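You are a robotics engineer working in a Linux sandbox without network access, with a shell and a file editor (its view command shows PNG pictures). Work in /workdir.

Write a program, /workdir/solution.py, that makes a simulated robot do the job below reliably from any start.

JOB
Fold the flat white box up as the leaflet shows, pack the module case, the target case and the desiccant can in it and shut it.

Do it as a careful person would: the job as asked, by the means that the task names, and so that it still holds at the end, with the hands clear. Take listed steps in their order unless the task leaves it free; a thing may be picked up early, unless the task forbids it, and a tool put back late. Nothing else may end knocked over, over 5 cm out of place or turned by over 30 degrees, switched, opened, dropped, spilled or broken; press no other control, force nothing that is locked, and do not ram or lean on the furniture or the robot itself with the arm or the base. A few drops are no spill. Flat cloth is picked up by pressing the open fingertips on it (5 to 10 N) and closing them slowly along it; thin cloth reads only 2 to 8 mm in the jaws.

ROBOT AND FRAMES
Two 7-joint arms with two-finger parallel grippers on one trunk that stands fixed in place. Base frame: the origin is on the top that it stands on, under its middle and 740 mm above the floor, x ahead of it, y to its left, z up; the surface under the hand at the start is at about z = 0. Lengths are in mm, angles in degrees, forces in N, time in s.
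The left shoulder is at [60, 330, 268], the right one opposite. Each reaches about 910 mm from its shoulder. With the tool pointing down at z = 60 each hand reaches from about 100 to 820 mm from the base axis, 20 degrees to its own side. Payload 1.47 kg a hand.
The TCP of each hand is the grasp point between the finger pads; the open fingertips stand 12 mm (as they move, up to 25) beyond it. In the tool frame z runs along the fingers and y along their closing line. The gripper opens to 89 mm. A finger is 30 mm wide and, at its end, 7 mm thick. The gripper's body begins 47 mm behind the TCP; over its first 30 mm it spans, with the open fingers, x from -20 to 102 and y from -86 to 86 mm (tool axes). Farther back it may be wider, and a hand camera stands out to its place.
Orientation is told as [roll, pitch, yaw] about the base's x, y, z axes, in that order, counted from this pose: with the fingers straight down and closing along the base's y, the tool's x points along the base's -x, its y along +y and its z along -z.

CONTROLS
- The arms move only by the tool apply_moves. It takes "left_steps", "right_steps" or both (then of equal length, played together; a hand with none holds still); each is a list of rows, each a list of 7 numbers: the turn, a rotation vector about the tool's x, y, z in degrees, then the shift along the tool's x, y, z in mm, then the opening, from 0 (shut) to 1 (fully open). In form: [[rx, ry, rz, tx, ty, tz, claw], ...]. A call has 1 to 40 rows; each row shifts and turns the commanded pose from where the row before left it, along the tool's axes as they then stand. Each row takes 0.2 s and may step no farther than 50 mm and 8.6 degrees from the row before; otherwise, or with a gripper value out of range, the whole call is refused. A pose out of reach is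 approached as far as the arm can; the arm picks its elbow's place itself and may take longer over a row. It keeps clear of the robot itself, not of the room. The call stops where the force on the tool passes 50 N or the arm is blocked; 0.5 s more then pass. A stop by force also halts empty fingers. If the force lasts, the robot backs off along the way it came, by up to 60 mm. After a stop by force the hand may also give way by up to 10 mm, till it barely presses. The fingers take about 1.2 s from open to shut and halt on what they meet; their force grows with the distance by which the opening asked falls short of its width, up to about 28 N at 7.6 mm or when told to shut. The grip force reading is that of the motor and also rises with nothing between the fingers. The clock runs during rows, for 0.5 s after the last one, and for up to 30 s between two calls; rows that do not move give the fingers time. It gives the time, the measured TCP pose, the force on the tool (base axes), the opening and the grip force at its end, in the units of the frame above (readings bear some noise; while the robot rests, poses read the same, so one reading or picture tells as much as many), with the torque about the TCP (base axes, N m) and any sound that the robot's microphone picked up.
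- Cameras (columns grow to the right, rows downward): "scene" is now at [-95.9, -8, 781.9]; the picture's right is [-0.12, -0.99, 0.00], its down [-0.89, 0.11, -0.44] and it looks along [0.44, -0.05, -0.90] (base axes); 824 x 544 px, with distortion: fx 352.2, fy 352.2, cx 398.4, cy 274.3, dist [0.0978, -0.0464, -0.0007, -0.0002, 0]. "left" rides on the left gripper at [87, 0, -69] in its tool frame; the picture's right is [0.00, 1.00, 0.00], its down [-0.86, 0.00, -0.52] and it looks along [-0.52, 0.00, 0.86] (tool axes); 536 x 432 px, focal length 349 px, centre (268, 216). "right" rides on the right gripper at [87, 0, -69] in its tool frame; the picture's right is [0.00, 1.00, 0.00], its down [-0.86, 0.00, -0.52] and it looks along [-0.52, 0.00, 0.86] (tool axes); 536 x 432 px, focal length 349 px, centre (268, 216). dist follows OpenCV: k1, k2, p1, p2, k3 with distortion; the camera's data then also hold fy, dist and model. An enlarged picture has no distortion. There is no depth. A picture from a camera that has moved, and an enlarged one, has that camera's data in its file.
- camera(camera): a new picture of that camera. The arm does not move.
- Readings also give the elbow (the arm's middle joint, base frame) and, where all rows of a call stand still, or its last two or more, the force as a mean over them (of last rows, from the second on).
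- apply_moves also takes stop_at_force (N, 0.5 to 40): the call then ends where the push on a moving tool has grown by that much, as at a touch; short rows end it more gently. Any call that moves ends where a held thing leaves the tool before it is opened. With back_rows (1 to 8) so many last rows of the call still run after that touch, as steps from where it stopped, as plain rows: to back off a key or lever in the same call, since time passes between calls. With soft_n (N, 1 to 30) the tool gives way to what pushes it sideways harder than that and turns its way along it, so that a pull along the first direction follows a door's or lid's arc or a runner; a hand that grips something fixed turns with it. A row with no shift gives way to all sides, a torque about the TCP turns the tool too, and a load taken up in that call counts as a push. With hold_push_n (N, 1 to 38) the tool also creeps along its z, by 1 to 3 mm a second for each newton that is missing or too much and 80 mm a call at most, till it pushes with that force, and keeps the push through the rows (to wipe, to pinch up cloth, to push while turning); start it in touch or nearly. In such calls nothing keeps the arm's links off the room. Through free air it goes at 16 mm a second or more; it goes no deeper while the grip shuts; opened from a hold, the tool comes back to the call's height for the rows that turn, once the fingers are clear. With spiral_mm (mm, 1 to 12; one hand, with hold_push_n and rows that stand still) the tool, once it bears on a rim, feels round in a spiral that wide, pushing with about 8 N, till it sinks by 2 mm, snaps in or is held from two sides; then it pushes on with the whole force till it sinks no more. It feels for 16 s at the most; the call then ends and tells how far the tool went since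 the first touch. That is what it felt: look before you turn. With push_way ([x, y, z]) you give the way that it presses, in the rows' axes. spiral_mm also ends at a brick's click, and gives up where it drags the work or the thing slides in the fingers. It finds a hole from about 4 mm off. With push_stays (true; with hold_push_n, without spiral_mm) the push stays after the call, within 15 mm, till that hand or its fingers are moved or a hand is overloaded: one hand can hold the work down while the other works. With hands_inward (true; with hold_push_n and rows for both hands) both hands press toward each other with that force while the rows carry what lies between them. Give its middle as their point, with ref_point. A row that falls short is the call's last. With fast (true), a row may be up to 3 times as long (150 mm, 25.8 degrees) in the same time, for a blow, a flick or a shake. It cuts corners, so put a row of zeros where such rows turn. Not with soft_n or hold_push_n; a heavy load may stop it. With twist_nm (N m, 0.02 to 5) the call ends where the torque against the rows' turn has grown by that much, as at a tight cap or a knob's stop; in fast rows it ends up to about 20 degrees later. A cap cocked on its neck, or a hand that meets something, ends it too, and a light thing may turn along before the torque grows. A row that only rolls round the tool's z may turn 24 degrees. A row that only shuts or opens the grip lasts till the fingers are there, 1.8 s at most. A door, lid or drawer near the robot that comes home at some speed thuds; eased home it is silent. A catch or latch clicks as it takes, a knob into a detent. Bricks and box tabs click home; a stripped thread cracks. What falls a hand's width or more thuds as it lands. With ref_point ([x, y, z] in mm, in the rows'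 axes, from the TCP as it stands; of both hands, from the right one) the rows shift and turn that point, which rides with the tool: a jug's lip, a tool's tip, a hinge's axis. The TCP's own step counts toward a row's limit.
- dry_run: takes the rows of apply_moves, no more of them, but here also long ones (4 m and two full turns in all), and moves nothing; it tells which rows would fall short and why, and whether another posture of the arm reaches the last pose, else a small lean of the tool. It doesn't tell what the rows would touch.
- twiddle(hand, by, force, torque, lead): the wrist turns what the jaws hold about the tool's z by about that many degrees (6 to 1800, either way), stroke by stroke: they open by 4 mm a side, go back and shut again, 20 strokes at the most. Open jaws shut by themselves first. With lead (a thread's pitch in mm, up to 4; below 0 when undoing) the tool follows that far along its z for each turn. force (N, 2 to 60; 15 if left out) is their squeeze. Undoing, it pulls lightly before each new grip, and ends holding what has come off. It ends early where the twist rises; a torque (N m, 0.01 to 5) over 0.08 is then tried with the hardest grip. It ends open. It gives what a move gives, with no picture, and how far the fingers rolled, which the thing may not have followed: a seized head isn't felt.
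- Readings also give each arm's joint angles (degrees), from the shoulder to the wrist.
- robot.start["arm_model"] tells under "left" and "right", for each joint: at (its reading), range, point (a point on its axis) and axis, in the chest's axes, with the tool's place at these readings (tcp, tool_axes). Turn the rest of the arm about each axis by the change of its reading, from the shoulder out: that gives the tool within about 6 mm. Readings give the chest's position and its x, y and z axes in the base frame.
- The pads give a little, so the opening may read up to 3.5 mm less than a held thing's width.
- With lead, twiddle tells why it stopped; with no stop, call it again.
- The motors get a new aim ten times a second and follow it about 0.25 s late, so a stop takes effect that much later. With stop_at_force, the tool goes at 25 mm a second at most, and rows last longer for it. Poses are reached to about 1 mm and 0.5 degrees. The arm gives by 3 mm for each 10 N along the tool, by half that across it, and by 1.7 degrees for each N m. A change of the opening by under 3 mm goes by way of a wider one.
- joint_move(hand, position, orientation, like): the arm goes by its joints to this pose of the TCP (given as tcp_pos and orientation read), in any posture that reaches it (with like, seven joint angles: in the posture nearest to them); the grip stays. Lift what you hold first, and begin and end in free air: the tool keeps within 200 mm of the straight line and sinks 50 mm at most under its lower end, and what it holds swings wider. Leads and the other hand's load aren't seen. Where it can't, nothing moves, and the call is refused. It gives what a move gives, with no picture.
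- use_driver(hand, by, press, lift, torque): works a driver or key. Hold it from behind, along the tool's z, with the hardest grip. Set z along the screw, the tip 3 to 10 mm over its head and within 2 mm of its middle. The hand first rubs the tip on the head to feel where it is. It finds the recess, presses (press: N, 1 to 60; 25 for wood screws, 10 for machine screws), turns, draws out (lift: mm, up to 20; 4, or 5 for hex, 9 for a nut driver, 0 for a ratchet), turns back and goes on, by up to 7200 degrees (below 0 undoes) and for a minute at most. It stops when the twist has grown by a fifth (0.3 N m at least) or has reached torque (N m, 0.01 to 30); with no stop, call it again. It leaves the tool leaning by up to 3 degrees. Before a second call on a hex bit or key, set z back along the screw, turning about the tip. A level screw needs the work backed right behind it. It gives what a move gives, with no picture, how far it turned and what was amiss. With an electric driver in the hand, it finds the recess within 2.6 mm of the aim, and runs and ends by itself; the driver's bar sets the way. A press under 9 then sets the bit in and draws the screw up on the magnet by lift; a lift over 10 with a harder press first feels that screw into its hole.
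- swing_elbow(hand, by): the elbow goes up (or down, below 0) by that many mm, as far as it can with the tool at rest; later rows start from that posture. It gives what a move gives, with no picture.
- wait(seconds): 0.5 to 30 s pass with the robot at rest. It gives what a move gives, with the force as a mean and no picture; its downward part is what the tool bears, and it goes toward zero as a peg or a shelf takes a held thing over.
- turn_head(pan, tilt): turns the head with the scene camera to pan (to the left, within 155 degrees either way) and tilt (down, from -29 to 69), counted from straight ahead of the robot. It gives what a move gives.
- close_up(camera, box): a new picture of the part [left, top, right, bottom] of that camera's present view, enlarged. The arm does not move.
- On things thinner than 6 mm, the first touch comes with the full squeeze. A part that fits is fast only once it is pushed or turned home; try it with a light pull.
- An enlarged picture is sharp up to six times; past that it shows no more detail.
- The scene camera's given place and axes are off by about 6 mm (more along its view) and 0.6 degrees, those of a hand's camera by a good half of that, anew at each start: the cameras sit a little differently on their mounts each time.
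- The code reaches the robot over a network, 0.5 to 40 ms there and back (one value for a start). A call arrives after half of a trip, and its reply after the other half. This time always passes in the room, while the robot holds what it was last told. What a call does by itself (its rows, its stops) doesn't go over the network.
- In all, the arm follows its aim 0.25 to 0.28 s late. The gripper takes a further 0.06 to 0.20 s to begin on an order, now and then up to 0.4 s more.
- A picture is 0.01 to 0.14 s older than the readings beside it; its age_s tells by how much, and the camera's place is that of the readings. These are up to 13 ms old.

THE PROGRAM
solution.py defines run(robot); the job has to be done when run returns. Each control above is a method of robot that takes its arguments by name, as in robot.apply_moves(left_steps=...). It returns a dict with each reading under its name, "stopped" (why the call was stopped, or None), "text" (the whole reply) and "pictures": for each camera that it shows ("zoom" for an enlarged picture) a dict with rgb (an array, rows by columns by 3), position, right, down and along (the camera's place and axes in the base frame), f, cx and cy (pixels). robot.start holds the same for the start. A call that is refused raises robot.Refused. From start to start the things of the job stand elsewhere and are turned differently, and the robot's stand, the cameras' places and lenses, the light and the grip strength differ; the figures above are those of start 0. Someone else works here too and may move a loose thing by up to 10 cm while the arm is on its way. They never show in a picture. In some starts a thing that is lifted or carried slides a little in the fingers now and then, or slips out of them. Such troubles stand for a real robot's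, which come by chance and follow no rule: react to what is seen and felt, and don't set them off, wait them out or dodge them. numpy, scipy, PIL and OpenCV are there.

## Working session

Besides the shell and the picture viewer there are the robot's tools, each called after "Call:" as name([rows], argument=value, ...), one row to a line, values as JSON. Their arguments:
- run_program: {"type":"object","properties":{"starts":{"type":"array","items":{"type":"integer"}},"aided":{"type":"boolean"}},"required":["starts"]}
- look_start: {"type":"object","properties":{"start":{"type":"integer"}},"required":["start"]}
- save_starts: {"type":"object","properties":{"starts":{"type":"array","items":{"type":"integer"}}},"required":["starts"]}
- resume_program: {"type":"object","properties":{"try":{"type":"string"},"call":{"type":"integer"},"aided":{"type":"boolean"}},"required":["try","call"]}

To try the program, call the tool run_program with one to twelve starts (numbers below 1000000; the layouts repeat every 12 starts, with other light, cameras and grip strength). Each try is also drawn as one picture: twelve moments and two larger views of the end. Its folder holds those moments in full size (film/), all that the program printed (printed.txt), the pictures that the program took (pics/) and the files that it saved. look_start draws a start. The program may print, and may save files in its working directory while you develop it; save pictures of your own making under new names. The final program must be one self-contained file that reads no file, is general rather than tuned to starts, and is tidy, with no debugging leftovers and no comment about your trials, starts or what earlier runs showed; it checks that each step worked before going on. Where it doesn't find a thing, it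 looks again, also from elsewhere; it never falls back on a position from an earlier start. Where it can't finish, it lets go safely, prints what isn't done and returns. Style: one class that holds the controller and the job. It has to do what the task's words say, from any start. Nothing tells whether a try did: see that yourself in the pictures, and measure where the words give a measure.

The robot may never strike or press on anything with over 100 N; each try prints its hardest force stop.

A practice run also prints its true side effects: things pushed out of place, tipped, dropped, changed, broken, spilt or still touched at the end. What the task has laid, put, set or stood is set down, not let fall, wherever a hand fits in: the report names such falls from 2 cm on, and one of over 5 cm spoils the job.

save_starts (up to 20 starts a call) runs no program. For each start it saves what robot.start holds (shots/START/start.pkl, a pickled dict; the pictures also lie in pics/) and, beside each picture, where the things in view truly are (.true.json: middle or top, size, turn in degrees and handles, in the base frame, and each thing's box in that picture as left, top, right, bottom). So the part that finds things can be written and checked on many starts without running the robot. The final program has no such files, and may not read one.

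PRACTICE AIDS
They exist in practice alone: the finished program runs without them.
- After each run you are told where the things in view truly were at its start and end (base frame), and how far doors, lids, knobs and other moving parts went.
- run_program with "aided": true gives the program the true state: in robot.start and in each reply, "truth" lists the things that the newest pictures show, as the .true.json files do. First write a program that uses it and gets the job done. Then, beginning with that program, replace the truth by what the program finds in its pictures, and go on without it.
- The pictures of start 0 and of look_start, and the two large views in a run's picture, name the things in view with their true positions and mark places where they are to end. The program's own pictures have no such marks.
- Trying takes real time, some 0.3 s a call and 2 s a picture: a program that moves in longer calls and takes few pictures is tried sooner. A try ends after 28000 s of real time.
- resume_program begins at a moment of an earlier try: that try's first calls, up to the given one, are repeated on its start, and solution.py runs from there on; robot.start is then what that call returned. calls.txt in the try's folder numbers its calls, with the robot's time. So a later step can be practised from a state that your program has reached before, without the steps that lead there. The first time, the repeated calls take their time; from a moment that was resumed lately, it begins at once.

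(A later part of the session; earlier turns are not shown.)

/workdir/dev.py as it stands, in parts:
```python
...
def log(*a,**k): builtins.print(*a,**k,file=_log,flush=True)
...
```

Call:
run_program(starts=[24,25,27,29,31,35])

```text
start 24: the program ran to its end; ended at 630 s after 345 calls; force stops 1, the hardest at 50 N; side effects: none; picture: runs/053_start24/film.png
truly, at the start (base frame, mm): flat white box middle [139.0, 170.0, 2.0], turned -176.0 degrees; module case middle [517.0, -288.0, 10.0], turned -38.0 degrees; flat white box inside top [140.0, 168.0, 3.0], turned -176.0 degrees; target case middle [329.0, -383.0, 11.0], turned -169.0 degrees; desiccant can middle [308.0, -312.0, 14.0], turned -43.0 degrees; leaflet middle [448.0, 248.0, 133.0], turned -84.0 degrees; hex key middle [499.0, -152.0, 1.0], turned -78.0 degrees; flat white box left back ear middle [252.0, 77.0, 2.0], turned to 0.0 degrees (shut 90.0, open 0.0); hex key middle [259.0, -212.0, 2.0], turned -104.0 degrees; flat white box left side middle [245.0, 177.0, 2.0], turned to 0.0 degrees (shut 90.0, open 0.0); flat white box left lid wing middle [249.0, -23.0, 2.0], turned to 0.0 degrees (shut 90.0, open 0.0); flat white box left front ear middle [238.0, 279.0, 2.0], turned to 0.0 degrees (shut 90.0, open 0.0); flat white box back wall middle [146.0, 69.0, 2.0], turned to -0.0 degrees (shut 90.0, open 0.0); flat white box lid middle [153.0, -27.0, 2.0], turned to 0.0 degrees (shut 90.0, open 0.0); flat white box lid flap middle [159.0, -118.0, 2.0], turned to 0.0 degrees (shut 90.0, open 0.0); flat white box front wall middle [133.0, 271.0, 2.0], turned to -0.0 degrees (shut 90.0, open 0.0)
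truly, at the end (base frame, mm): flat white box middle [233.0, 16.0, 2.0], turned -2.0 degrees; module case middle [517.0, -288.0, 10.0], turned -38.0 degrees; flat white box inside top [233.0, 18.0, 3.0], turned -2.0 degrees; target case middle [329.0, -383.0, 11.0], turned -169.0 degrees; desiccant can middle [308.0, -312.0, 14.0], turned -43.0 degrees; leaflet middle [450.0, 248.0, 133.0], turned -84.0 degrees; flat white box lid flap middle [242.0, 305.0, 2.0], turned to 0.0 degrees (shut 90.0, open 0.0); hex key middle [242.0, -218.0, 2.0], turned -83.0 degrees; flat white box inner wall middle [229.0, -81.0, 53.0], turned to 75.3 degrees (shut 90.0, open 0.0); flat white box wall top middle [229.0, -91.0, 35.0], turned to 0.5 degrees (shut 90.0, open 0.0); flat white box right lid wing middle [336.0, 213.0, 2.0], turned to 0.0 degrees (shut 90.0, open 0.0); flat white box right front ear middle [298.0, -67.0, 27.0], turned to 83.1 degrees (shut 90.0, open 0.0); flat white box lid middle [239.0, 213.0, 2.0], turned to -0.8 degrees (shut 90.0, open 0.0); flat white box front wall middle [229.0, -77.0, 17.0], turned to 52.5 degrees (shut 90.0, open 0.0); hex key middle [499.0, -152.0, 1.0], turned -78.0 degrees; flat white box left front ear middle [163.0, -60.0, 26.0], turned to 89.0 degrees (shut 90.0, open 0.0)
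truly, parts that move: flat white box left back ear turns from 90 (shut) to 0 (open) degrees: 0 at the start, -1.9 to 160.2 on the way, 93.6 at the end; flat white box left side turns from 90 (shut) to 0 (open) degrees: 0 at the start, 0 to 135.2 on the way, 77.6 at the end; flat white box left lid wing turns from 90 (shut) to 0 (open) degrees: 0 at the start, 0 to 0.3 on the way, 0.3 at the end; flat white box left front ear turns from 90 (shut) to 0 (open) degrees: 0 at the start, -1.9 to 152.8 on the way, 89 at the end; flat white box back wall turns from 90 (shut) to 0 (open) degrees: -0 at the start, -1.2 to 3.8 on the way, 0.6 at the end; flat white box lid turns from 90 (shut) to 0 (open) degrees: 0 at the start, -1.1 to 0.1 on the way, -0.8 at the end; flat white box lid flap turns from 90 (shut) to 0 (open) degrees: 0 at the start, 0 to 0 on the way, 0 at the end; flat white box front wall turns from 90 (shut) to 0 (open) degrees: -0 at the start, -0.2 to 93 on the way, 52.5 at the end
Stopped because the right hand was held up: the arm fell short. Not done: locking the front wall, raising the lid, folding the wings and the flap, packing, shutting the box.

start 25: the program ran to its end; ended at 715 s after 407 calls; force stops 3, the hardest at 50 N; side effects: none; picture: runs/053_start25/film.png
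truly, at the start (base frame, mm): flat white box middle [175.0, -138.0, 2.0], turned 37.0 degrees; module case middle [255.0, -563.0, 10.0], turned 169.0 degrees; flat white box inside top [174.0, -137.0, 3.0], turned 37.0 degrees; target case middle [280.0, -410.0, 11.0], turned -169.0 degrees; desiccant can middle [579.0, -316.0, 14.0], turned 58.0 degrees; leaflet middle [503.0, -39.0, 133.0], turned -87.0 degrees; flat white box right front ear middle [321.0, -156.0, 2.0], turned to 0.0 degrees (shut 90.0, open 0.0); flat white box right side middle [260.0, -74.0, 2.0], turned to 0.0 degrees (shut 90.0, open 0.0); test socket middle [100.0, -979.0, 6.0], turned -95.0 degrees; flat white box right back ear middle [199.0, 6.0, 2.0], turned to 0.0 degrees (shut 90.0, open 0.0); test socket middle [182.0, -979.0, 6.0], turned -84.0 degrees; flat white box front wall middle [236.0, -219.0, 2.0], turned to -0.0 degrees (shut 90.0, open 0.0); flat white box wall top middle [250.0, -237.0, 2.0], turned to 0.0 degrees (shut 90.0, open 0.0); flat white box inner wall middle [263.0, -255.0, 2.0], turned to 0.0 degrees (shut 90.0, open 0.0); hex key middle [499.0, -352.0, 1.0], turned -78.0 degrees
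truly, at the end (base frame, mm): flat white box middle [248.0, 17.0, 2.0], turned -1.0 degrees; flat white box inside top [248.0, 18.0, 3.0], turned -1.0 degrees; target case middle [280.0, -410.0, 11.0], turned -169.0 degrees; desiccant can middle [579.0, -316.0, 14.0], turned 58.0 degrees; flat white box lid flap middle [251.0, 306.0, 2.0], turned to 0.1 degrees (shut 90.0, open 0.0); flat white box inner wall middle [247.0, -116.0, 22.0], turned to 71.1 degrees (shut 90.0, open 0.0); flat white box right lid wing middle [347.0, 216.0, 2.0], turned to 0.1 degrees (shut 90.0, open 0.0); flat white box right front ear middle [313.0, -64.0, 25.0], turned to 84.9 degrees (shut 90.0, open 0.0); flat white box wall top middle [247.0, -107.0, 3.0], turned to -0.1 degrees (shut 90.0, open 0.0); flat white box lid middle [250.0, 214.0, 2.0], turned to -0.0 degrees (shut 90.0, open 0.0); flat white box front wall middle [247.0, -85.0, 2.0], turned to 2.1 degrees (shut 90.0, open 0.0); hex key middle [352.0, -381.0, 2.0], turned -115.0 degrees; flat white box left front ear middle [182.0, -62.0, 24.0], turned to 87.8 degrees (shut 90.0, open 0.0); flat white box left lid wing middle [153.0, 218.0, 2.0], turned to 0.2 degrees (shut 90.0, open 0.0); leaflet middle [503.0, -39.0, 133.0], turned -87.0 degrees; flat white box right back ear middle [317.0, 97.0, 24.0], turned to 83.0 degrees (shut 90.0, open 0.0)
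truly, parts that move: flat white box right front ear turns from 90 (shut) to 0 (open) degrees: 0 at the start, -1.6 to 145.7 on the way, 84.9 at the end; flat white box right side turns from 90 (shut) to 0 (open) degrees: 0 at the start, 0 to 135 on the way, 80.3 at the end; flat white box right back ear turns from 90 (shut) to 0 (open) degrees: 0 at the start, -1.5 to 142.3 on the way, 83 at the end; flat white box front wall turns from 90 (shut) to 0 (open) degrees: -0 at the start, -0.1 to 4.2 on the way, 2.1 at the end; flat white box wall top turns from 90 (shut) to 0 (open) degrees: 0 at the start, -0.1 to 9.3 on the way, -0.1 at the end; flat white box inner wall turns from 90 (shut) to 0 (open) degrees: 0 at the start, 0 to 137.2 on the way, 71.1 at the end; flat white box left front ear turns from 90 (shut) to 0 (open) degrees: 0 at the start, -3.4 to 150.8 on the way, 87.8 at the end; flat white box back wall turns from 90 (shut) to 0 (open) degrees: -0 at the start, -2.3 to 0.4 on the way, 0 at the end
Stopped because the right hand was held up: the arm fell short. Not done: locking the front wall, raising the lid, folding the wings and the flap, packing, shutting the box.

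start 27: the program ran to its end; ended at 527 s after 283 calls; force stops 0; side effects: none; picture: runs/053_start27/film.png
truly, at the start (base frame, mm): flat white box middle [214.0, -83.0, 2.0], turned 35.0 degrees; module case middle [507.0, -382.0, 12.0], turned -86.0 degrees; flat white box inside top [213.0, -81.0, 3.0], turned 35.0 degrees; target case middle [227.0, -336.0, 13.0], turned -117.0 degrees; desiccant can middle [185.0, -421.0, 14.0], turned -39.0 degrees; leaflet middle [498.0, 105.0, 133.0], turned -82.0 degrees; flat white box right front ear middle [360.0, -106.0, 2.0], turned to 0.0 degrees (shut 90.0, open 0.0); test socket middle [182.0, -879.0, 6.0], turned -84.0 degrees; flat white box right side middle [301.0, -22.0, 2.0], turned to 0.0 degrees (shut 90.0, open 0.0); test socket middle [100.0, -879.0, 6.0], turned -95.0 degrees; flat white box front wall middle [272.0, -166.0, 2.0], turned to -0.0 degrees (shut 90.0, open 0.0); flat white box wall top middle [285.0, -185.0, 2.0], turned to 0.0 degrees (shut 90.0, open 0.0); flat white box inner wall middle [298.0, -203.0, 2.0], turned to 0.0 degrees (shut 90.0, open 0.0); test socket middle [182.0, -945.0, 6.0], turned -93.0 degrees; flat white box right back ear middle [243.0, 60.0, 2.0], turned to 0.0 degrees (shut 90.0, open 0.0); test socket middle [100.0, -945.0, 6.0], turned -86.0 degrees
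truly, at the end (base frame, mm): flat white box middle [252.0, 14.0, 2.0], turned -1.0 degrees; module case middle [507.0, -382.0, 12.0], turned -86.0 degrees; flat white box inside top [252.0, 16.0, 3.0], turned -1.0 degrees; target case middle [227.0, -336.0, 13.0], turned -117.0 degrees; desiccant can middle [185.0, -421.0, 14.0], turned -39.0 degrees; flat white box lid flap middle [260.0, 303.0, 2.0], turned to 0.0 degrees (shut 90.0, open 0.0); flat white box inner wall middle [249.0, -108.0, 32.0], turned to 84.5 degrees (shut 90.0, open 0.0); flat white box wall top middle [249.0, -108.0, 13.0], turned to 1.3 degrees (shut 90.0, open 0.0); flat white box right lid wing middle [354.0, 212.0, 2.0], turned to 0.1 degrees (shut 90.0, open 0.0); flat white box right front ear middle [316.0, -68.0, 24.0], turned to 83.2 degrees (shut 90.0, open 0.0); hex key middle [259.0, -312.0, 2.0], turned -104.0 degrees; flat white box lid middle [257.0, 211.0, 2.0], turned to -0.0 degrees (shut 90.0, open 0.0); flat white box front wall middle [249.0, -86.0, 7.0], turned to 14.9 degrees (shut 90.0, open 0.0); flat white box left front ear middle [184.0, -61.0, 25.0], turned to 92.2 degrees (shut 90.0, open 0.0); flat white box left lid wing middle [161.0, 217.0, 2.0], turned to 0.0 degrees (shut 90.0, open 0.0); flat white box right back ear middle [322.0, 96.0, 24.0], turned to 75.4 degrees (shut 90.0, open 0.0)
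truly, parts that move: flat white box right front ear turns from 90 (shut) to 0 (open) degrees: 0 at the start, -3.9 to 142.8 on the way, 83.2 at the end; flat white box right side turns from 90 (shut) to 0 (open) degrees: 0 at the start, 0 to 136.2 on the way, 81 at the end; flat white box front wall turns from 90 (shut) to 0 (open) degrees: -0 at the start, -0.2 to 55.4 on the way, 14.9 at the end; flat white box wall top turns from 90 (shut) to 0 (open) degrees: 0 at the start, 0 to 10.3 on the way, 1.3 at the end; flat white box inner wall turns from 90 (shut) to 0 (open) degrees: 0 at the start, 0 to 146.4 on the way, 84.5 at the end; flat white box right back ear turns from 90 (shut) to 0 (open) degrees: 0 at the start, -3.9 to 134.6 on the way, 75.4 at the end; flat white box right lid wing turns from 90 (shut) to 0 (open) degrees: 0 at the start, 0 to 0.1 on the way, 0.1 at the end; flat white box left front ear turns from 90 (shut) to 0 (open) degrees: 0 at the start, -2.1 to 157.7 on the way, 92.2 at the end
Stopped because the right hand was held up: the arm fell short. Not done: locking the front wall, raising the lid, folding the wings and the flap, packing, shutting the box.

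start 29: the program ran to its end; ended at 641 s after 331 calls; force stops 0; side effects: none; picture: runs/053_start29/film.png
truly, at the start (base frame, mm): flat white box middle [151.0, 62.0, 2.0], turned 4.0 degrees; module case middle [413.0, -608.0, 10.0], turned -53.0 degrees; flat white box inside top [151.0, 63.0, 3.0], turned 4.0 degrees; target case middle [366.0, -454.0, 11.0], turned -54.0 degrees; leaflet middle [507.0, 48.0, 133.0], turned -96.0 degrees; flat white box right front ear middle [264.0, -33.0, 2.0], turned to 0.0 degrees (shut 90.0, open 0.0); flat white box right side middle [257.0, 69.0, 2.0], turned to 0.0 degrees (shut 90.0, open 0.0); hex key middle [259.0, -412.0, 2.0], turned -104.0 degrees; flat white box right back ear middle [249.0, 169.0, 2.0], turned to 0.0 degrees (shut 90.0, open 0.0); flat white box front wall middle [158.0, -40.0, 2.0], turned to -0.0 degrees (shut 90.0, open 0.0); flat white box wall top middle [160.0, -62.0, 2.0], turned to 0.0 degrees (shut 90.0, open 0.0); flat white box inner wall middle [162.0, -85.0, 2.0], turned to 0.0 degrees (shut 90.0, open 0.0); hex key middle [499.0, -352.0, 1.0], turned -78.0 degrees
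truly, at the end (base frame, mm): flat white box middle [246.0, 19.0, 2.0], turned 0.0 degrees; module case middle [413.0, -608.0, 10.0], turned -53.0 degrees; flat white box inside top [246.0, 21.0, 3.0], turned 0.0 degrees; target case middle [366.0, -454.0, 11.0], turned -54.0 degrees; flat white box lid flap middle [246.0, 308.0, 2.0], turned to 0.0 degrees (shut 90.0, open 0.0); flat white box right lid wing middle [342.0, 219.0, 2.0], turned to 0.1 degrees (shut 90.0, open 0.0); flat white box right front ear middle [339.0, -83.0, 20.0], turned to -0.9 degrees (shut 90.0, open 0.0); flat white box inner wall middle [246.0, -127.0, 3.0], turned to 0.0 degrees (shut 90.0, open 0.0); flat white box lid middle [246.0, 217.0, 2.0], turned to -0.0 degrees (shut 90.0, open 0.0); flat white box wall top middle [246.0, -105.0, 2.0], turned to 0.1 degrees (shut 90.0, open 0.0); flat white box front wall middle [246.0, -82.0, 2.0], turned to 1.0 degrees (shut 90.0, open 0.0); flat white box left lid wing middle [149.0, 219.0, 2.0], turned to 0.2 degrees (shut 90.0, open 0.0); flat white box left front ear middle [152.0, -83.0, 19.0], turned to -1.0 degrees (shut 90.0, open 0.0); flat white box right back ear middle [317.0, 99.0, 27.0], turned to 86.9 degrees (shut 90.0, open 0.0); flat white box back wall middle [246.0, 121.0, 2.0], turned to 0.0 degrees (shut 90.0, open 0.0); hex key middle [499.0, -352.0, 1.0], turned -78.0 degrees
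truly, parts that move: flat white box right front ear turns from 90 (shut) to 0 (open) degrees: 0 at the start, -3.9 to 0 on the way, -0.9 at the end; flat white box right side turns from 90 (shut) to 0 (open) degrees: 0 at the start, 0 to 136.1 on the way, 71.6 at the end; flat white box right back ear turns from 90 (shut) to 0 (open) degrees: 0 at the start, -5.8 to 148.8 on the way, 86.9 at the end; flat white box front wall turns from 90 (shut) to 0 (open) degrees: -0 at the start, -0 to 1.3 on the way, 1 at the end; flat white box wall top turns from 90 (shut) to 0 (open) degrees: 0 at the start, 0 to 0.1 on the way, 0.1 at the end; flat white box inner wall turns from 90 (shut) to 0 (open) degrees: 0 at the start, 0 to 0 on the way, 0 at the end; flat white box right lid wing turns from 90 (shut) to 0 (open) degrees: 0 at the start, 0 to 0.1 on the way, 0.1 at the end; flat white box lid flap turns from 90 (shut) to 0 (open) degrees: 0 at the start, 0 to 0 on the way, 0 at the end
Stopped because the ears do not stay in. Not done: folding the ears in, raising the front wall, locking the front wall, raising the lid, folding the wings and the flap, packing, shutting the box.

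start 31: the program ran to its end; ended at 727 s after 373 calls; force stops 1, the hardest at 50 N; side effects: none; picture: runs/053_start31/film.png
truly, at the start (base frame, mm): flat white box middle [215.0, 29.0, 2.0], turned 167.0 degrees; module case middle [398.0, -433.0, 10.0], turned 74.0 degrees; flat white box inside top [214.0, 27.0, 3.0], turned 167.0 degrees; target case middle [289.0, -375.0, 11.0], turned -14.0 degrees; desiccant can middle [332.0, -224.0, 14.0], turned -134.0 degrees; leaflet middle [504.0, -22.0, 133.0], turned -93.0 degrees; flat white box left side middle [318.0, 6.0, 2.0], turned to 0.0 degrees (shut 90.0, open 0.0); flat white box left back ear middle [296.0, -92.0, 2.0], turned to 0.0 degrees (shut 90.0, open 0.0); hex key middle [259.0, -412.0, 2.0], turned -104.0 degrees; hex key middle [499.0, -352.0, 1.0], turned -78.0 degrees; flat white box left front ear middle [340.0, 106.0, 2.0], turned to 0.0 degrees (shut 90.0, open 0.0); flat white box left lid wing middle [266.0, -187.0, 2.0], turned to 0.0 degrees (shut 90.0, open 0.0); flat white box back wall middle [193.0, -70.0, 2.0], turned to -0.0 degrees (shut 90.0, open 0.0); flat white box front wall middle [237.0, 128.0, 2.0], turned to -0.0 degrees (shut 90.0, open 0.0); flat white box lid middle [172.0, -164.0, 2.0], turned to 0.0 degrees (shut 90.0, open 0.0); flat white box wall top middle [242.0, 150.0, 2.0], turned to 0.0 degrees (shut 90.0, open 0.0)
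truly, at the end (base frame, mm): flat white box middle [246.0, 19.0, 2.0], turned 0.0 degrees; flat white box inside top [246.0, 21.0, 3.0], turned 0.0 degrees; target case middle [289.0, -375.0, 11.0], turned -14.0 degrees; desiccant can middle [332.0, -224.0, 14.0], turned -134.0 degrees; flat white box lid flap middle [245.0, 308.0, 2.0], turned to 0.0 degrees (shut 90.0, open 0.0); flat white box right front ear middle [339.0, -83.0, 20.0], turned to -0.9 degrees (shut 90.0, open 0.0); flat white box right lid wing middle [342.0, 219.0, 2.0], turned to 0.1 degrees (shut 90.0, open 0.0); flat white box inner wall middle [247.0, -127.0, 3.0], turned to 0.0 degrees (shut 90.0, open 0.0); flat white box wall top middle [246.0, -105.0, 2.0], turned to 0.2 degrees (shut 90.0, open 0.0); flat white box lid middle [246.0, 217.0, 2.0], turned to -0.0 degrees (shut 90.0, open 0.0); flat white box front wall middle [246.0, -82.0, 2.0], turned to 0.9 degrees (shut 90.0, open 0.0); flat white box left front ear middle [152.0, -83.0, 19.0], turned to -0.7 degrees (shut 90.0, open 0.0); flat white box left lid wing middle [149.0, 219.0, 2.0], turned to 0.2 degrees (shut 90.0, open 0.0); flat white box right back ear middle [317.0, 99.0, 27.0], turned to 85.7 degrees (shut 90.0, open 0.0); leaflet middle [504.0, -22.0, 133.0], turned -93.0 degrees; flat white box back wall middle [246.0, 121.0, 2.0], turned to 0.0 degrees (shut 90.0, open 0.0)
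truly, parts that move: flat white box left side turns from 90 (shut) to 0 (open) degrees: 0 at the start, 0 to 137.4 on the way, 67.8 at the end; flat white box left back ear turns from 90 (shut) to 0 (open) degrees: 0 at the start, -6.6 to 158.4 on the way, 92.6 at the end; flat white box left front ear turns from 90 (shut) to 0 (open) degrees: 0 at the start, -6.6 to 0 on the way, -0.7 at the end; flat white box left lid wing turns from 90 (shut) to 0 (open) degrees: 0 at the start, 0 to 0.2 on the way, 0.2 at the end; flat white box back wall turns from 90 (shut) to 0 (open) degrees: -0 at the start, -1.4 to 0.8 on the way, 0 at the end; flat white box front wall turns from 90 (shut) to 0 (open) degrees: -0 at the start, -0 to 1.6 on the way, 0.9 at the end; flat white box lid turns from 90 (shut) to 0 (open) degrees: 0 at the start, -0.8 to 0.1 on the way, -0 at the end; flat white box wall top turns from 90 (shut) to 0 (open) degrees: 0 at the start, 0 to 0.2 on the way, 0.2 at the end
Stopped because the ears do not stay in. Not done: folding the ears in, raising the front wall, locking the front wall, raising the lid, folding the wings and the flap, packing, shutting the box.

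start 35: the program ran to its end; ended at 123 s after 84 calls; force stops 3, the hardest at 56 N; side effects: none; picture: runs/053_start35/film.png
truly, at the start (base frame, mm): flat white box middle [194.0, 20.0, 2.0], turned 36.0 degrees; module case middle [460.0, -548.0, 10.0], turned 174.0 degrees; flat white box inside top [193.0, 21.0, 3.0], turned 36.0 degrees; target case middle [154.0, -498.0, 11.0], turned 147.0 degrees; desiccant can middle [473.0, -304.0, 15.0], turned 104.0 degrees; leaflet middle [495.0, -36.0, 133.0], turned -83.0 degrees; flat white box right front ear middle [340.0, 0.0, 2.0], turned to 0.0 degrees (shut 90.0, open 0.0); flat white box inner wall middle [282.0, -98.0, 2.0], turned to 0.0 degrees (shut 90.0, open 0.0); flat white box wall top middle [268.0, -80.0, 2.0], turned to 0.0 degrees (shut 90.0, open 0.0); flat white box front wall middle [255.0, -62.0, 2.0], turned to -0.0 degrees (shut 90.0, open 0.0); flat white box right side middle [280.0, 83.0, 2.0], turned to 0.0 degrees (shut 90.0, open 0.0); hex key middle [259.0, -412.0, 2.0], turned -104.0 degrees; hex key middle [499.0, -352.0, 1.0], turned -78.0 degrees; flat white box left front ear middle [170.0, -125.0, 2.0], turned to 0.0 degrees (shut 90.0, open 0.0); flat white box right back ear middle [220.0, 164.0, 2.0], turned to 0.0 degrees (shut 90.0, open 0.0); flat white box left side middle [109.0, -43.0, 2.0], turned to 0.0 degrees (shut 90.0, open 0.0)
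truly, at the end (base frame, mm): flat white box middle [194.0, 20.0, 2.0], turned 36.0 degrees; module case middle [460.0, -548.0, 10.0], turned 174.0 degrees; flat white box inside top [193.0, 21.0, 3.0], turned 36.0 degrees; target case middle [154.0, -498.0, 11.0], turned 147.0 degrees; flat white box inner wall middle [282.0, -98.0, 2.0], turned to -0.0 degrees (shut 90.0, open 0.0); flat white box wall top middle [268.0, -80.0, 2.0], turned to -0.0 degrees (shut 90.0, open 0.0); flat white box front wall middle [255.0, -61.0, 2.0], turned to 0.0 degrees (shut 90.0, open 0.0); flat white box left front ear middle [170.0, -125.0, 2.0], turned to 0.0 degrees (shut 90.0, open 0.0); flat white box right lid wing middle [154.0, 238.0, 2.0], turned to -0.0 degrees (shut 90.0, open 0.0); flat white box right back ear middle [220.0, 164.0, 2.0], turned to 0.1 degrees (shut 90.0, open 0.0); leaflet middle [495.0, -36.0, 133.0], turned -83.0 degrees; hex key middle [259.0, -412.0, 2.0], turned -104.0 degrees; flat white box right front ear middle [340.0, 1.0, 2.0], turned to -0.0 degrees (shut 90.0, open 0.0); flat white box right side middle [280.0, 83.0, 2.0], turned to 0.0 degrees (shut 90.0, open 0.0); flat white box left side middle [109.0, -43.0, 2.0], turned to 0.3 degrees (shut 90.0, open 0.0); flat white box lid middle [77.0, 179.0, 2.0], turned to -0.1 degrees (shut 90.0, open 0.0)
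truly, parts that move: flat white box right front ear turns from 90 (shut) to 0 (open) degrees: 0 at the start, 0 to 0 on the way, -0 at the end; flat white box inner wall turns from 90 (shut) to 0 (open) degrees: 0 at the start, 0 to 0 on the way, -0 at the end; flat white box wall top turns from 90 (shut) to 0 (open) degrees: 0 at the start, 0 to 0 on the way, -0 at the end; flat white box front wall turns from 90 (shut) to 0 (open) degrees: -0 at the start, -0 to -0 on the way, 0 at the end; flat white box right side turns from 90 (shut) to 0 (open) degrees: 0 at the start, 0 to 0 on the way, 0 at the end; flat white box left front ear turns from 90 (shut) to 0 (open) degrees: 0 at the start, 0 to 0 on the way, 0 at the end; flat white box right back ear turns from 90 (shut) to 0 (open) degrees: 0 at the start, 0 to 0.1 on the way, 0.1 at the end; flat white box left side turns from 90 (shut) to 0 (open) degrees: 0 at the start, 0 to 0.3 on the way, 0.3 at the end
Stopped because the right hand was held up: stopped in row 3 (right hand): the force on the tool passed its limit at 56 N (the readings are from after the stop); the commanded pose is now the measured one. Not done: folding the sides up, folding the ears in, raising the front wall, locking the front wall, raising the lid, folding the wings and the flap, packing, shutting the box.
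```

```bash
cd /workdir && cut -c1-190 runs/053_start35/log.txt | head -24; echo; cut -c1-170 runs/053_start29/log.txt
```

```text
[0 0s] STEP survey ()
  <8> swing right 62 [ 480.2 -159.7  341. ] [-14.5, -25.6, 34.0, 125.9, 8.3, 54.8, 15.9]
  <11> swing right 11 [ 398.8 -380.4  339.4] [-18.3, -33.7, 6.6, 130.9, 5.7, 74.6, -13.7]
  <14> swing right 94 [ 370.4 -109.1  339.1] [-11.2, -32.3, 37.4, 123.2, 16.2, 76.7, 20.2]
  <21> swing right 163 [228.7 125.6 210. ] [-6.2, 36.6, 90.4, 112.5, -38.7, 72.6, 7.6]
  <25> swing right 62 [229.4 104.8 209.5] [-16.9, 13.2, 89.9, 119.2, -15.2, 61.5, 80.5]
  <28> swing right 187 [231.2 -24.  209.9] [-58.0, 39.1, 127.0, 140.0, -32.6, 69.2, 88.3]
  <32> swing right 111 [230.1  -4.6 210.3] [-71.2, 25.5, 137.9, 138.1, -19.1, 62.7, 158.7]
[34 45s] calibrated right [193.9  20.   36.5] 0.84 [-3.  -1.1 -0.3  0.5  0.  -0.2]
[34 45s] STEP clear_space ()
[34 45s] work [240.   8.   0.]
[34 45s] STEP fold_sides ()
[34 45s] stance 30 side 1 lifter left [90.  90.   0.   0.  66.6 33.4]
  <35> swing right 265 [ 319.7 -219.9  178.6] [-99.1, 57.0, 129.3, 153.6, -41.9, 75.2, 130.0]
  <39> swing right 60 [140.2 -19.6  44.8] [-51.7, 11.3, 123.3, 160.9, -31.3, 24.7, 153.6]
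  <44> stopped in row 3 (right hand): the force on the tool passed its limit at 53 N 
[44 62s] TROUBLE the right hand was held up: stopped in row 3 (right hand): the force on the tool passed it l at[285.8 174.  167.6] F[ 0.8  0.2 -0.3] w88.9 r at[-62.8   0.1   2.9] F[-1.8 -1.
  <49> swing right 271 [ 320.2 -220.7  178.2] [-97.5, 58.7, 128.2, 153.4, -43.5, 76.6, 131.2]
  <51> swing right 128 [229.9  68.3 299.5] [-35.4, 25.9, 115.1, 113.5, -23.8, 79.5, 87.0]
[53 75s] located [193.9  20.4  36.5] 0.69
[53 75s] stance 30 side 1 lifter left [90.  90.   0.   0.  66.6 33.4]
  <54> swing right 276 [ 319.8 -219.1  179.3] [-97.4, 58.5, 128.4, 153.3, -43.1, 76.4, 131.3]
  <56> swing right 64 [142.  -19.6  44.4] [-46.5, 12.4, 117.3, 160.3, -34.3, 25.9, 155.8]
  <61> stopped in row 3 (right hand): the force on the tool passed its limit at 53 N 

[0 0s] STEP survey ()
  <8> swing right 62 [ 480.  -158.6  340.2] [-14.9, -25.8, 34.4, 126.1, 8.8, 54.5, 15.5]
  <11> swing right 9 [ 398.9 -380.5  341.5] [-19.3, -33.6, 7.3, 130.5, 6.1, 75.0, -13.8]
  <14> swing right 90 [ 369.3 -108.8  339.1] [-10.5, -32.2, 37.0, 123.2, 16.1, 76.7, 20.3]
  <21> swing right 154 [229.  177.  209.8] [8.8, 41.0, 81.1, 101.0, -41.7, 75.8, 9.7]
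  <25> swing right 88 [228.9 156.4 210.5] [9.2, 23.3, 70.2, 107.4, -24.0, 66.4, 87.9]
  <28> swing right 139 [230.   27.5 208.8] [-48.3, 28.3, 119.6, 132.7, -27.2, 64.6, 86.7]
  <32> swing right 71 [230.1  46.8 209.6] [-60.7, 15.1, 129.4, 129.9, -13.3, 60.5, 156.6]
[34 44s] calibrated right [151.   60.3   4.1] 0.82 [-3.2 -0.4  2.3 -0.1 -0.1 -0.1]
[34 44s] STEP clear_space ()
[34 44s] work [244.  16.   0.]
[34 44s] STEP fold_sides ()
[34 44s] stance 12 side 1 lifter right [ 90.    0.  -10.   58.   32.   15.5]
  <35> swing right 275 [ 320.1 -219.6  180.9] [-97.1, 58.4, 128.6, 152.9, -43.0, 77.0, 131.4]
[48 70s] pin l at[-64.   55.9   3.2] F[-0.9  3.1 26.8] w0.0
  <50> swing right 143 [304.7 -61.8 132.3] [-66.0, 27.9, 114.9, 145.0, -32.7, 52.6, 150.4]
  <51> swing right 82 [285.5 127.7  74.2] [17.9, 29.2, 48.9, 117.4, -30.4, 46.5, 170.3]
[55 80s] edge r at[131.4  57.7   0.2] F[3.2 0.4 1.1] w0.2
[56 87s] on r at[85.4 58.3 35. ] F[ 0.3 -0.1 -0.5] w0.2
[60 94s] edge r at[137.3  57.5   1.7] F[10.6 -0.6  1.8] w0.2
  <61> swing right 37 [235.4 123.7  58. ] [38.6, 21.0, 30.7, 124.2, -17.2, 38.7, 166.8]
[61 100s] on r at[88.8 57.2 33.5] F[ 0.7 -0.2 -0.6] w0.2
[65 107s] edge r at[137.5  57.7   2.1] F[12.7  1.   1.3] w0.2
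[66 113s] on r at[88.6 57.4 34.4] F[-0.6  0.3 -0.1] w0.2
[70 120s] edge r at[136.6  57.7   1.4] F[11.1 -1.1  1.9] w0.2
[71 126s] on r at[89.9 57.4 33.9] F[ 4.9  1.6 -1.4] w0.2
[74 135s] bent r at[76.8 57.3 17.8] F[ 4.6 -3.   3.5] w0.2
[76 148s] after r at[114.1  57.1  22.8] F[-0.9 -0.1  0.1] w0.2
[90 171s] located [150.3  59.4   4.1] 0.76
[97 181s] pinched the side r at[88.4 40.4 14.7] F[-0.  -0.1  0.2] w2.9
[99 186s] carried r at[88.1 38.9 30.4] F[-0.9  0.4 -0.6] w2.9
[106 194s] located [244.7  17.9  -0.5] 0.98
  <111> swing left 143 [263.8 137.9 209.8] [-4.0, -50.3, 39.6, 151.2, 30.6, 73.9, 104.4]
  <114> swing left 93 [282.5 129.5 208.6] [3.1, -40.3, 33.8, 149.2, 23.1, 67.8, 69.3]
  <118> swing left 31 [300.6 -15.1 209.7] [11.2, -10.8, 42.0, 128.6, 8.2, 59.9, 48.4]
[124 217s] calibrated left [245.3  16.8  -0.3] 1.00 [ 1.4 -3.6  0.7  0.1 -0.3 -0.1]
[124 217s] stance 11 side -1 lifter right [270.   90.   20.   30.   20.5 111.7]
[140 244s] pin l at[63.2 30.5  7.4] F[-1.8  0.4 30. ] w0.0
[147 251s] edge r at[-131.    30.1   -0.1] F[-5.5 -1.5  7. ] w0.1
[148 258s] on r at[-85.7  29.9  34.2] F[-3.9 -0.8  3.3] w0.1
[151 266s] bent r at[-74.7  30.5  17.5] F[-3.3 -0.6  4.5] w0.1
[153 280s] after r at[-114.2   29.6   22.7] F[-0.3 -0.1 -0.3] w0.1
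[163 298s] located [247.9  17.5   0. ] 0.98
[163 298s] angle 79 0.35 0.01
[163 298s] angle 82 0.06 0.01
[163 298s] STEP fold_ears (1,)
[170 305s] pin r at[ -0.3 -23.7   3.2] F[-4.2 -4.  16.4] w0.0
  <173> swing left 152 [127.3 113.2  75.3] [20.4, -41.8, 59.4, 164.6, 41.0, 59.1, 86.0]
  <175> swing left 62 [190.9  83.3  31.5] [11.2, -15.2, 58.2, 165.4, 31.4, 26.7, 84.6]
[175 316s] ear l at[-57.4  65.9   7. ] F[-1.5 10.9  1.3] w0.1
  <178> swing left 7 [366.4 111.8  75.8] [-17.9, -2.3, 53.6, 147.0, 3.7, 34.8, 112.6]
[180 334s] ear l at[56.5 61.3  8.2] F[0.6 0.2 0.4] w0.1
  <183> swing left 68 [310.4 130.2 137.6] [0.0, -27.2, 38.9, 153.5, 22.1, 50.4, 64.5]
[186 348s] angle 100 0.01 0.01
[186 348s] angle 2 0.01 0.01
[186 348s] angle 50 0.01 0.01
[186 348s] angle 86 0.38 0.22
  <187> swing left 143 [132.  111.8  75.5] [20.2, -39.4, 58.1, 164.2, 38.8, 57.6, 86.5]
  <189> swing left 53 [189.7  83.1  32.2] [15.8, -14.6, 53.8, 166.1, 27.7, 25.6, 88.3]
[189 358s] ear l at[-58.2  65.7   7.7] F[4.2 8.9 2.8] w0.0
[194 369s] angle 108 0.02 0.01
[194 369s] angle 52 0.01 0.01
[194 369s] angle 51 0.01 0.01
[194 369s] angle 74 0.30 0.21
  <195> swing left 101 [130.1 110.5  75.3] [28.7, -33.6, 49.5, 165.1, 30.9, 53.3, 93.6]
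  <197> swing left 50 [190.9  80.8  33.4] [16.0, -14.2, 53.1, 165.7, 27.3, 25.7, 88.6]
[197 378s] ear l at[-57.1  63.3   8.9] F[4.  7.9 2.7] w0.0
[202 390s] angle 109 0.01 0.01
[202 390s] angle 0 0.01 0.01
[202 390s] angle 58 0.01 0.01
[202 390s] angle 88 0.25 0.12
[202 390s] TROUBLE the ears do not stay in l at[ 44.6 109.9 178.1] F[-0.1 -0.6 -0.2] w88.5 r at[  0.4 -23.4   3.2] F[-1.5 -2.9 13.1] w0.0
[211 404s] located [271.2 -10.3   1.1] 0.95
[216 410s] located [270.9 -10.4   1. ] 0.99
[219 412s] located [271.  -10.1   1. ] 0.99
[227 422s] pinched the side r at[88.8 39.8 14.5] F[-0.6  0.2  0.7] w2.8
[229 425s] carried r at[88.1 40.2 30.8] F[-0.2  0.  -0.9] w2.8
[236 434s] located [243.8  17.1  -0.3] 0.90
[245 444s] pin r at[ -1.1 -25.2   3.1] F[-3.3 -4.1 16.6] w0.0
  <248> swing left 99 [126.7 111.5  76.8] [31.2, -34.1, 47.6, 165.8, 30.8, 53.2, 93.8]
  <250> swing left 43 [188.9  77.   32.8] [17.2, -13.3, 52.1, 165.3, 25.7, 25.3, 89.7]
[250 454s] ear l at[-55.4  59.5   8.3] F[1.  0.7 0.2] w0.2
[255 472s] ear l at[58.3 59.1  8.8] F[-0.3  0.4  0.6] w0.2
[261 485s] angle 75 0.03 0.01
[261 485s] angle 110 0.02 0.01
[261 485s] angle 71 0.50 0.01
[261 485s] angle 84 0.39 0.01
  <262> swing left 117 [124.4 109.5  76.2] [26.5, -35.8, 52.8, 164.7, 34.6, 55.3, 91.1]
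  <264> swing left 53 [188.2  81.6  34.6] [17.5, -15.0, 52.4, 166.0, 28.0, 26.0, 88.2]
[264 494s] ear l at[-56.   64.1  10.1] F[0.8 0.3 0. ] w0.0
[269 506s] angle 70 0.02 0.01
[269 506s] angle 114 0.02 0.01
[269 506s] angle 71 0.50 0.01
[269 506s] angle 84 0.40 0.01
  <270> swing left 103 [125.9 112.5  76.8] [30.3, -34.4, 48.4, 165.6, 31.4, 54.0, 93.4]
  <272> swing left 49 [189.3  76.5  33.6] [15.9, -13.5, 53.4, 165.0, 26.0, 25.8, 89.4]
[272 515s] ear l at[-55.   59.1   9.1] F[ 0.3  0.1 -0.7] w0.1
[277 526s] angle 76 0.04 0.01
[277 526s] angle 130 0.02 0.01
[277 526s] angle 71 0.48 0.01
[277 526s] angle 84 0.38 0.01
[277 526s] TROUBLE the ears do not stay in l at[ 45.8 109.3 178.5] F[ 0.5  0.  -0.6] w88.5 r at[ -0.  -23.6   3.4] F[-0.2 -1.7 10.6] w0.0
[286 540s] located [244.7  18.   -0.2] 0.99
[293 548s] pin r at[ -1.1 -25.    3. ] F[-3.9 -3.1 16.3] w0.2
  <296> swing left 96 [127.9 110.2  76.8] [31.1, -32.9, 47.0, 165.2, 29.6, 53.0, 94.9]
  <298> swing left 45 [188.6  80.6  33.1] [18.8, -13.5, 49.9, 165.7, 25.4, 25.9, 89.3]
[298 558s] ear l at[-56.6  62.5   8.6] F[-0.3  0.6  0.9] w0.2
[303 576s] ear l at[58.4 59.4  8.8] F[-0.   0.7  0. ] w0.2
[309 589s] angle 70 0.02 0.01
[309 589s] angle 114 0.03 0.01
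[309 589s] angle 71 0.47 0.01
[309 589s] angle 84 0.40 0.01
  <310> swing left 112 [128.1 113.7  74.8] [27.7, -36.0, 51.4, 165.8, 33.8, 54.3, 91.3]
  <312> swing left 58 [186.5  78.4  32.6] [13.2, -14.9, 57.2, 165.3, 30.2, 26.4, 86.8]
[312 598s] ear l at[-58.6  60.2   8.1] F[ 1.   0.1 -0.5] w0.0
[317 610s] angle 74 0.03 0.01
[317 610s] angle 120 0.03 0.01
[317 610s] angle 71 0.50 0.01
[317 610s] angle 84 0.42 0.01
  <318> swing left 114 [125.7 111.8  76.6] [27.9, -36.1, 51.3, 165.4, 33.9, 54.9, 92.3]
  <320> swing left 57 [189.2  76.9  34. ] [12.9, -15.0, 57.4, 165.0, 29.2, 26.4, 87.1]
[320 619s] ear l at[-55.7  58.7   9.5] F[-0.3 -0.2  0.8] w0.4
[325 630s] angle 69 0.02 0.01
[325 630s] angle 116 0.03 0.01
[325 630s] angle 71 0.50 0.01
[325 630s] angle 84 0.40 0.01
[325 630s] TROUBLE the ears do not stay in l at[ 45.5 109.6 178. ] F[ 0.4  0.9 -0.5] w88.6 r at[ -0.2 -23.9   3.1] F[-1.1 -0.8 12.2] w0.2
  <329> swing left 5 [319.3 329.1 179.9] [-8.9, -41.8, 8.9, 159.9, 6.7, 61.7, 59.5]
END 331
```

```bash
cd /workdir && cat > lg.sh <<'E'
#!/bin/bash
# lg.sh run start [from-pattern]
grep -v swing runs/$1_start$2/log.txt | sed -n "/${3:-.}/,\$p" | sed 's/  */ /g; s/the force on the tool passed its limit/LIMIT/; s/\[ /[/g' | cut -c1-${4:-150}
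E
chmod +x lg.sh; ./lg.sh 053 24 ; echo; ./lg.sh 053 27 fold_sides
```

```text
[0 0s] STEP survey ()
[34 46s] calibrated right [140.3 169.2 -176.1] 0.84 [-1.9 0.2 0.1 0.1 0.1 0.1]
[34 46s] STEP clear_space ()
[34 46s] work [228. 16. 0.]
[34 46s] STEP fold_sides ()
[34 46s] stance 17 side -1 lifter right [90. 180. 10. 30. 94.9 19.8]
[48 73s] pin l at[64.3 30.3 3.4] F[-1.5 -0.6 27.2] w0.0
[55 84s] edge r at[-131. 29.6 -0.2] F[-6.1 0.7 3.3] w0.1
[56 91s] on r at[-85.8 30.7 38.9] F[-2.7 5.3 11.4] w0.1
[59 100s] bent r at[-75. 28.6 18.1] F[-2.6 1.1 4.3] w0.1
[61 113s] after r at[-114.6 29.1 22.8] F[-1. -0.3 -0.3] w0.1
[75 137s] located [139. 168.4 -176.3] 0.79
[82 148s] pinched the side r at[-88.1 39.3 14.5] F[0.7 -0.1 0. ] w2.7
[84 153s] carried r at[-3.3 -3.3 30.8] F[-0.9 -0.3 0.5] w3.0
[85 158s] carried r at[-78.5 104.8 30.4] F[0.3 -1. 0. ] w3.0
[86 163s] carried r at[-137.9 -4.7 30.5] F[0.2 0.8 -2.1] w3.0
[87 167s] carried r at[-89.3 41.2 30.9] F[-0.3 -0.3 0.3] w3.0
[93 175s] located [240.6 26.3 19.2] 0.73
[100 186s] pinched the side r at[-89.1 40.5 14.4] F[0.2 0.3 0.3] w2.6
[102 190s] carried r at[-88.9 40.7 31.3] F[-0.1 0.2 -1.4] w2.6
[109 198s] located [228.6 15.4 0.1] 0.99
[127 220s] calibrated left [228.8 14.3 0.1] 1.00 [1.2 -2.4 1.7 -0.1 -0.1 0.3]
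[127 220s] stance 28 side 1 lifter left [90. 270. -10. 0. 57. 48.7]
[140 240s] pin r at[-63.4 0.7 5. ] F[0.2 -0.9 29.7] w0.4
[147 249s] TROUBLE the mat was not felt beside the panel l at[139.3 0. 3.8] F[1.3 -0.7 -0.3] w0.0 r at[-63.4 0.7 5. ] F[0.6 -0.8 30.4] w0.4
[158 269s] located [228.6 15.5 0.2] 0.99
[161 272s] located [228.8 15.3 0.1] 0.99
[161 272s] stance 28 side 1 lifter left [90. 270. -10. 0. 57. 48.9]
[173 291s] pin r at[-63.9 -0.1 4.9] F[-1.2 1.1 29.1] w0.0
[181 302s] edge l at[130.4 -0.5 -0.1] F[5.4 0.7 0.4] w0.0
[182 309s] on l at[85.1 -0.8 35.4] F[4.1 0.6 3. ] w0.0
[185 318s] bent l at[75.6 0. 17.7] F[2.2 -1.4 5.3] w0.0
[187 331s] after l at[114.9 0.2 22.6] F[-0.2 -0.1 0. ] w0.0
[197 349s] located [228.1 15.4 0.2] 0.98
[197 349s] angle 80 0.44 0.01
[197 349s] angle 81 0.07 0.01
[197 349s] STEP fold_ears (1,)
[204 356s] pin r at[-1.1 -24.6 3.1] F[-1.7 -5.4 12.9] w0.0
[209 368s] ear l at[-56.2 61.6 8.1] F[0.6 0.6 -0.2] w0.1
[214 391s] ear l at[58.2 60.5 9.3] F[0.1 0.3 0.4] w0.1
[220 408s] angle 91 0.06 0.01
[220 408s] angle 96 0.34 0.01
[220 408s] angle 64 0.41 0.01
[220 408s] angle 82 0.20 0.01
[220 408s] STEP fold_ears (-1,)
[230 419s] pin l at[-0.9 25. 2.9] F[-3.5 5.2 16.4] w0.3
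[235 428s] ear r at[-55.4 -61. 8.7] F[0.7 -1.1 -0.4] w0.2
[240 445s] ear r at[56.7 -60.1 8.6] F[-0.2 -0.1 0.1] w0.2
[246 458s] angle 87 0.09 0.00
[246 458s] angle 90 0.35 0.01
[246 458s] angle 67 0.44 0.01
[246 458s] angle 78 0.21 0.01
[246 458s] STEP crease_roll ()
[249 462s] pin l at[-0.2 23.9 2.9] F[-1. 3.1 28. ] w0.3
[254 470s] edge r at[0. -171.9 -0.2] F[3.7 -18.8 11. ] w0.0
[255 476s] on r at[-0.2 -135.2 35.9] F[-0.2 -0.8 0.2] w0.0
[259 482s] edge r at[0.2 -171.9 0. ] F[1.1 -19.5 14.7] w0.0
[260 488s] on r at[0.6 -133.6 37.8] F[-3.1 -4. 9.6] w0.0
[264 497s] low r at[-0.2 -118. 12. ] F[-0.5 -4.1 2. ] w0.0
[266 504s] STEP raise_front ()
[271 510s] pinched the inner wall r at[0.8 -126.8 21.1] F[3.1 -12. 3.8] w4.0
[272 513s] raise r at[1.6 -100.5 57.7] F[3.9 -9.5 7. ] w4.8
 <273> right hand out of reach, approached as far as the arm can: row 1 (row 1: the arm can't take that pose from this posture; short by 0.0 mm and 3.
 <273> SHORT [('right', array([1.7, -7.6, 0.6]), [-89.1, 9.5, 148.3, 151.1, -15.3, 50.6, 72.9])]
[273 516s] TROUBLE the right hand was held up: the arm fell short l at[-0.6 24.5 2.8] F[-0.8 3.2 28.3] w0.3 r at[1.6 -104.7 59.4] F[-0.4 0.3 0. ] w50.
[283 531s] located [234.5 14.7 -1.8] 0.81
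[294 546s] pin l at[-0.1 24.7 3. ] F[1.5 -0.5 27.8] w0.0
[301 554s] pinched the inner wall r at[1. -123.9 21.9] F[0.7 -3.6 1.5] w2.8
[302 557s] raise r at[0.6 -96.3 56.8] F[1.9 -1.2 -9.1] w2.8
 <303> stopped in row 1 (left hand): LIMIT at 50 N 
[306 562s] pin l at[-0.8 26.3 2.9] F[1.1 2. 25.3] w0.0
[310 570s] bent r at[-0.3 -93.1 25.4] F[-0.4 -5. 1. ] w0.4
[312 578s] after r at[0.1 -119. 16.8] F[-0.8 0.3 -0.3] w0.4
[312 578s] STEP lock_front ()
 <314> right hand out of reach, approached as far as the arm can: row 2 (row 2: the arm would meet the robot's body; short by 15.0 mm and 0.0 degrees)
 <314> SHORT [('right', array([0.2, -0.7, 14.5]), [-72.2, 96.2, 104.8, 168.1, -78.2, 89.0, 97.5])]
[314 582s] TROUBLE the right hand was held up: the arm fell short l at[-1. 27.1 2.8] F[-1.1 2.1 23.2] w0.0 r at[0.3 -144.3 67.4] F[-0.4 -0.3 0. ] w32.
[324 598s] located [232.9 16.6 -2. ] 0.82
 <326> right hand out of reach, approached as far as the arm can: row 2 (row 2: the arm would meet the robot's body; short by 11.0 mm and 0.0 degrees)
 <326> SHORT [('right', array([1. , 0.2, 12.5]), [-70.1, 100.0, 104.0, 168.1, -80.5, 92.9, 100.0])]
[326 602s] TROUBLE the right hand was held up: the arm fell short l at[76.3 315.9 167.6] F[0.4 -0.7 -0.1] w88.7 r at[1.2 -143.6 65.4] F[0.6 -0.5 0. ] 
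[336 616s] located [233.3 16.6 -2. ] 0.82
 <338> right hand out of reach, approached as far as the arm can: row 2 (row 2: the arm would meet the robot's body; short by 12.0 mm and 0.0 degrees)
 <338> SHORT [('right', array([0.4, 0.3, 12.6]), [-69.6, 100.3, 104.1, 167.8, -80.4, 93.5, 100.1])]
[338 620s] TROUBLE the right hand was held up: the arm fell short l at[75.4 316.2 167.8] F[0.7 -0.1 -0.4] w88.7 r at[0.5 -143.6 65.5] F[-0.7 -0. 0.9] 
END 345

[34 46s] STEP fold_sides ()
[34 46s] stance 29 side 1 lifter left [90. 0. 0. 58. 108.6 29.9]
[49 72s] pin r at[-64.3 57.4 3.3] F[-0.7 1.1 30.5] w0.0
[56 83s] edge l at[131.2 58.1 -0.1] F[7.1 -0.6 4.9] w0.0
[57 89s] on l at[85.3 58.3 34.4] F[3.7 0. 1.9] w0.0
[60 98s] bent l at[75.4 57.8 17.8] F[5. 1.2 4. ] w0.0
[62 111s] after l at[114.8 58.4 23.7] F[-0.5 0.2 0.9] w0.0
[74 134s] located [212.8 -82.7 35. ] 0.80
[81 144s] pinched the side r at[89.5 39.8 14.5] F[0.7 0.3 -0.2] w2.9
[83 148s] carried r at[47.8 11.6 31. ] F[-0.3 -0.8 -0.3] w2.9
[84 150s] carried r at[88.3 40.5 30.6] F[-0.5 0. -0.3] w2.9
[91 159s] located [243.5 16.4 -0.3] 0.98
[107 179s] calibrated left [244.3 16.3 -0.1] 1.00 [1. -4.1 1.6 -0.3 -0.5 -0. ]
[107 179s] stance 11 side -1 lifter right [270. 90. 20. 30. 18.7 111.3]
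[123 206s] pin l at[64.4 29.9 7.3] F[-2.6 -0.9 29.3] w0.0
[130 212s] edge r at[-130.9 30.5 -0.1] F[-7. -0.5 2.4] w0.2
[131 219s] on r at[-85.6 30.3 34.9] F[-3.8 -0.7 2.4] w0.2
[134 228s] bent r at[-75.3 30.8 17.4] F[-2.8 -3.1 6.3] w0.2
[136 241s] after r at[-114.2 29.9 22.1] F[0.2 -1. -0.1] w0.2
[146 260s] located [246.2 16.4 0.1] 0.98
[146 260s] angle 79 0.40 0.01
[146 260s] angle 81 0.11 0.01
[146 260s] STEP fold_ears (1,)
[153 268s] pin r at[-0.9 -25.7 3. ] F[-3.9 -8. 18.6] w0.0
[158 279s] ear l at[-56.8 60. 9.3] F[0.8 1.1 0.1] w0.0
[163 298s] ear l at[58.9 60.7 9.9] F[-0.8 0.4 -0.1] w0.0
[169 312s] angle 91 0.06 0.01
[169 312s] angle 98 0.34 0.01
[169 312s] angle 70 0.45 0.01
[169 312s] angle 82 0.18 0.01
[169 312s] STEP fold_ears (-1,)
[179 323s] pin l at[-0.5 24.7 3.1] F[-3.3 2.9 15.3] w0.1
[184 332s] ear r at[-56.6 -59.6 8.1] F[1. -1. 0.] w0.0
[189 350s] ear r at[57.1 -61.4 8.2] F[-1.3 -0.2 -0.2] w0.0
[195 362s] angle 87 0.08 0.01
[195 362s] angle 92 0.31 0.01
[195 362s] angle 68 0.45 0.01
[195 362s] angle 76 0.20 0.01
[195 362s] STEP crease_roll ()
[198 366s] pin l at[0.3 24.2 2.5] F[0.1 0.3 27.7] w0.1
[203 376s] edge r at[-0.2 -172.1 0. ] F[-1. -18.5 11.2] w0.0
[204 381s] on r at[-0.2 -135.9 35.1] F[-0. -0.6 0. ] w0.0
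[208 388s] edge r at[-0.5 -172.5 -0.1] F[-1.9 -19.8 12.4] w0.0
[209 394s] on r at[-0.1 -136.1 35.5] F[0.4 -3.4 1. ] w0.0
[213 402s] low r at[0.1 -118.6 10.6] F[0.7 -4.2 3.3] w0.0
[215 409s] STEP raise_front ()
[220 415s] pinched the inner wall r at[0.3 -127.3 21.5] F[2. -10. 1.5] w4.0
[221 419s] raise r at[0.9 -101.3 57.7] F[0.9 -8.6 4.6] w5.4
[225 429s] bent r at[-0.3 -90. 27.4] F[-0.6 -2.1 1.3] w0.0
[227 437s] after r at[0. -119.8 17.8] F[-0.3 -1. 2. ] w0.0
[227 437s] STEP lock_front ()
[235 449s] first l at[-3.5 83.9 36.6] F[1.1 1. 0.9] w88.6
[236 451s] second l at[0. 84. 31.2] F[-0.5 -1. 2.1] w80.8
[237 452s] held l at[0.3 83.7 30.2] F[-0.7 0.4 4.1] w80.9
 <238> right hand out of reach, approached as far as the arm can: row 1 (row 1: the arm would meet the robot's body; short by 2.0 mm and 6.0 degrees)
 <238> SHORT [('right', array([0.1, -3.9, -1.7]), [-81.9, 58.6, 108.3, 168.2, -64.8, 52.9, 85.0])]
[238 453s] TROUBLE the right hand was held up: the arm fell short l at[0.5 83.6 30. ] F[0.4 -0.8 4.8] w80.9 r at[0.2 -143.5 53.1] F[0.7 -0.4 0.8] w32.
[248 468s] located [252.2 15.5 -1.5] 0.99
[254 480s] first l at[-3.1 83.4 36. ] F[-0.6 -0.4 1.9] w88.2
[255 482s] second l at[1.5 84.1 31.8] F[0.7 1. 2.7] w80.0
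[256 483s] held l at[1.4 83.4 30.8] F[-0.4 0.5 3.7] w80.6
 <257> right hand out of reach, approached as far as the arm can: row 1 (row 1: the arm would meet the robot's body; short by 2.0 mm and 6.0 degrees)
 <257> SHORT [('right', array([-0.3, -3.3, -1.8]), [-82.3, 58.3, 108.0, 168.1, -64.9, 52.2, 85.9])]
[257 484s] TROUBLE the right hand was held up: the arm fell short l at[1.7 83.1 29.8] F[0.7 1. 4.6] w80.6 r at[-0.2 -142.8 53. ] F[0.1 0.1 -0.2] w32.4
[267 500s] located [252.1 15.7 -1.4] 0.99
[273 511s] first l at[-3. 83. 35.7] F[-0.2 -0.1 1.8] w89.0
[274 513s] second l at[1.5 82.8 31.2] F[-0.9 1.2 1.5] w80.1
[275 514s] held l at[2. 82.7 29.9] F[-0.8 0.8 3.8] w80.1
 <276> right hand out of reach, approached as far as the arm can: row 1 (row 1: the arm would meet the robot's body; short by 2.0 mm and 6.0 degrees)
 <276> SHORT [('right', array([-0.3, -4.5, -1.6]), [-82.4, 57.9, 108.5, 168.2, -64.6, 52.4, 85.8])]
[276 515s] TROUBLE the right hand was held up: the arm fell short l at[1.9 82.8 29.5] F[0.8 0.9 3.9] w80.6 r at[-0.1 -144.1 53.2] F[-0.1 0.4 -0.3] w32
END 283
```

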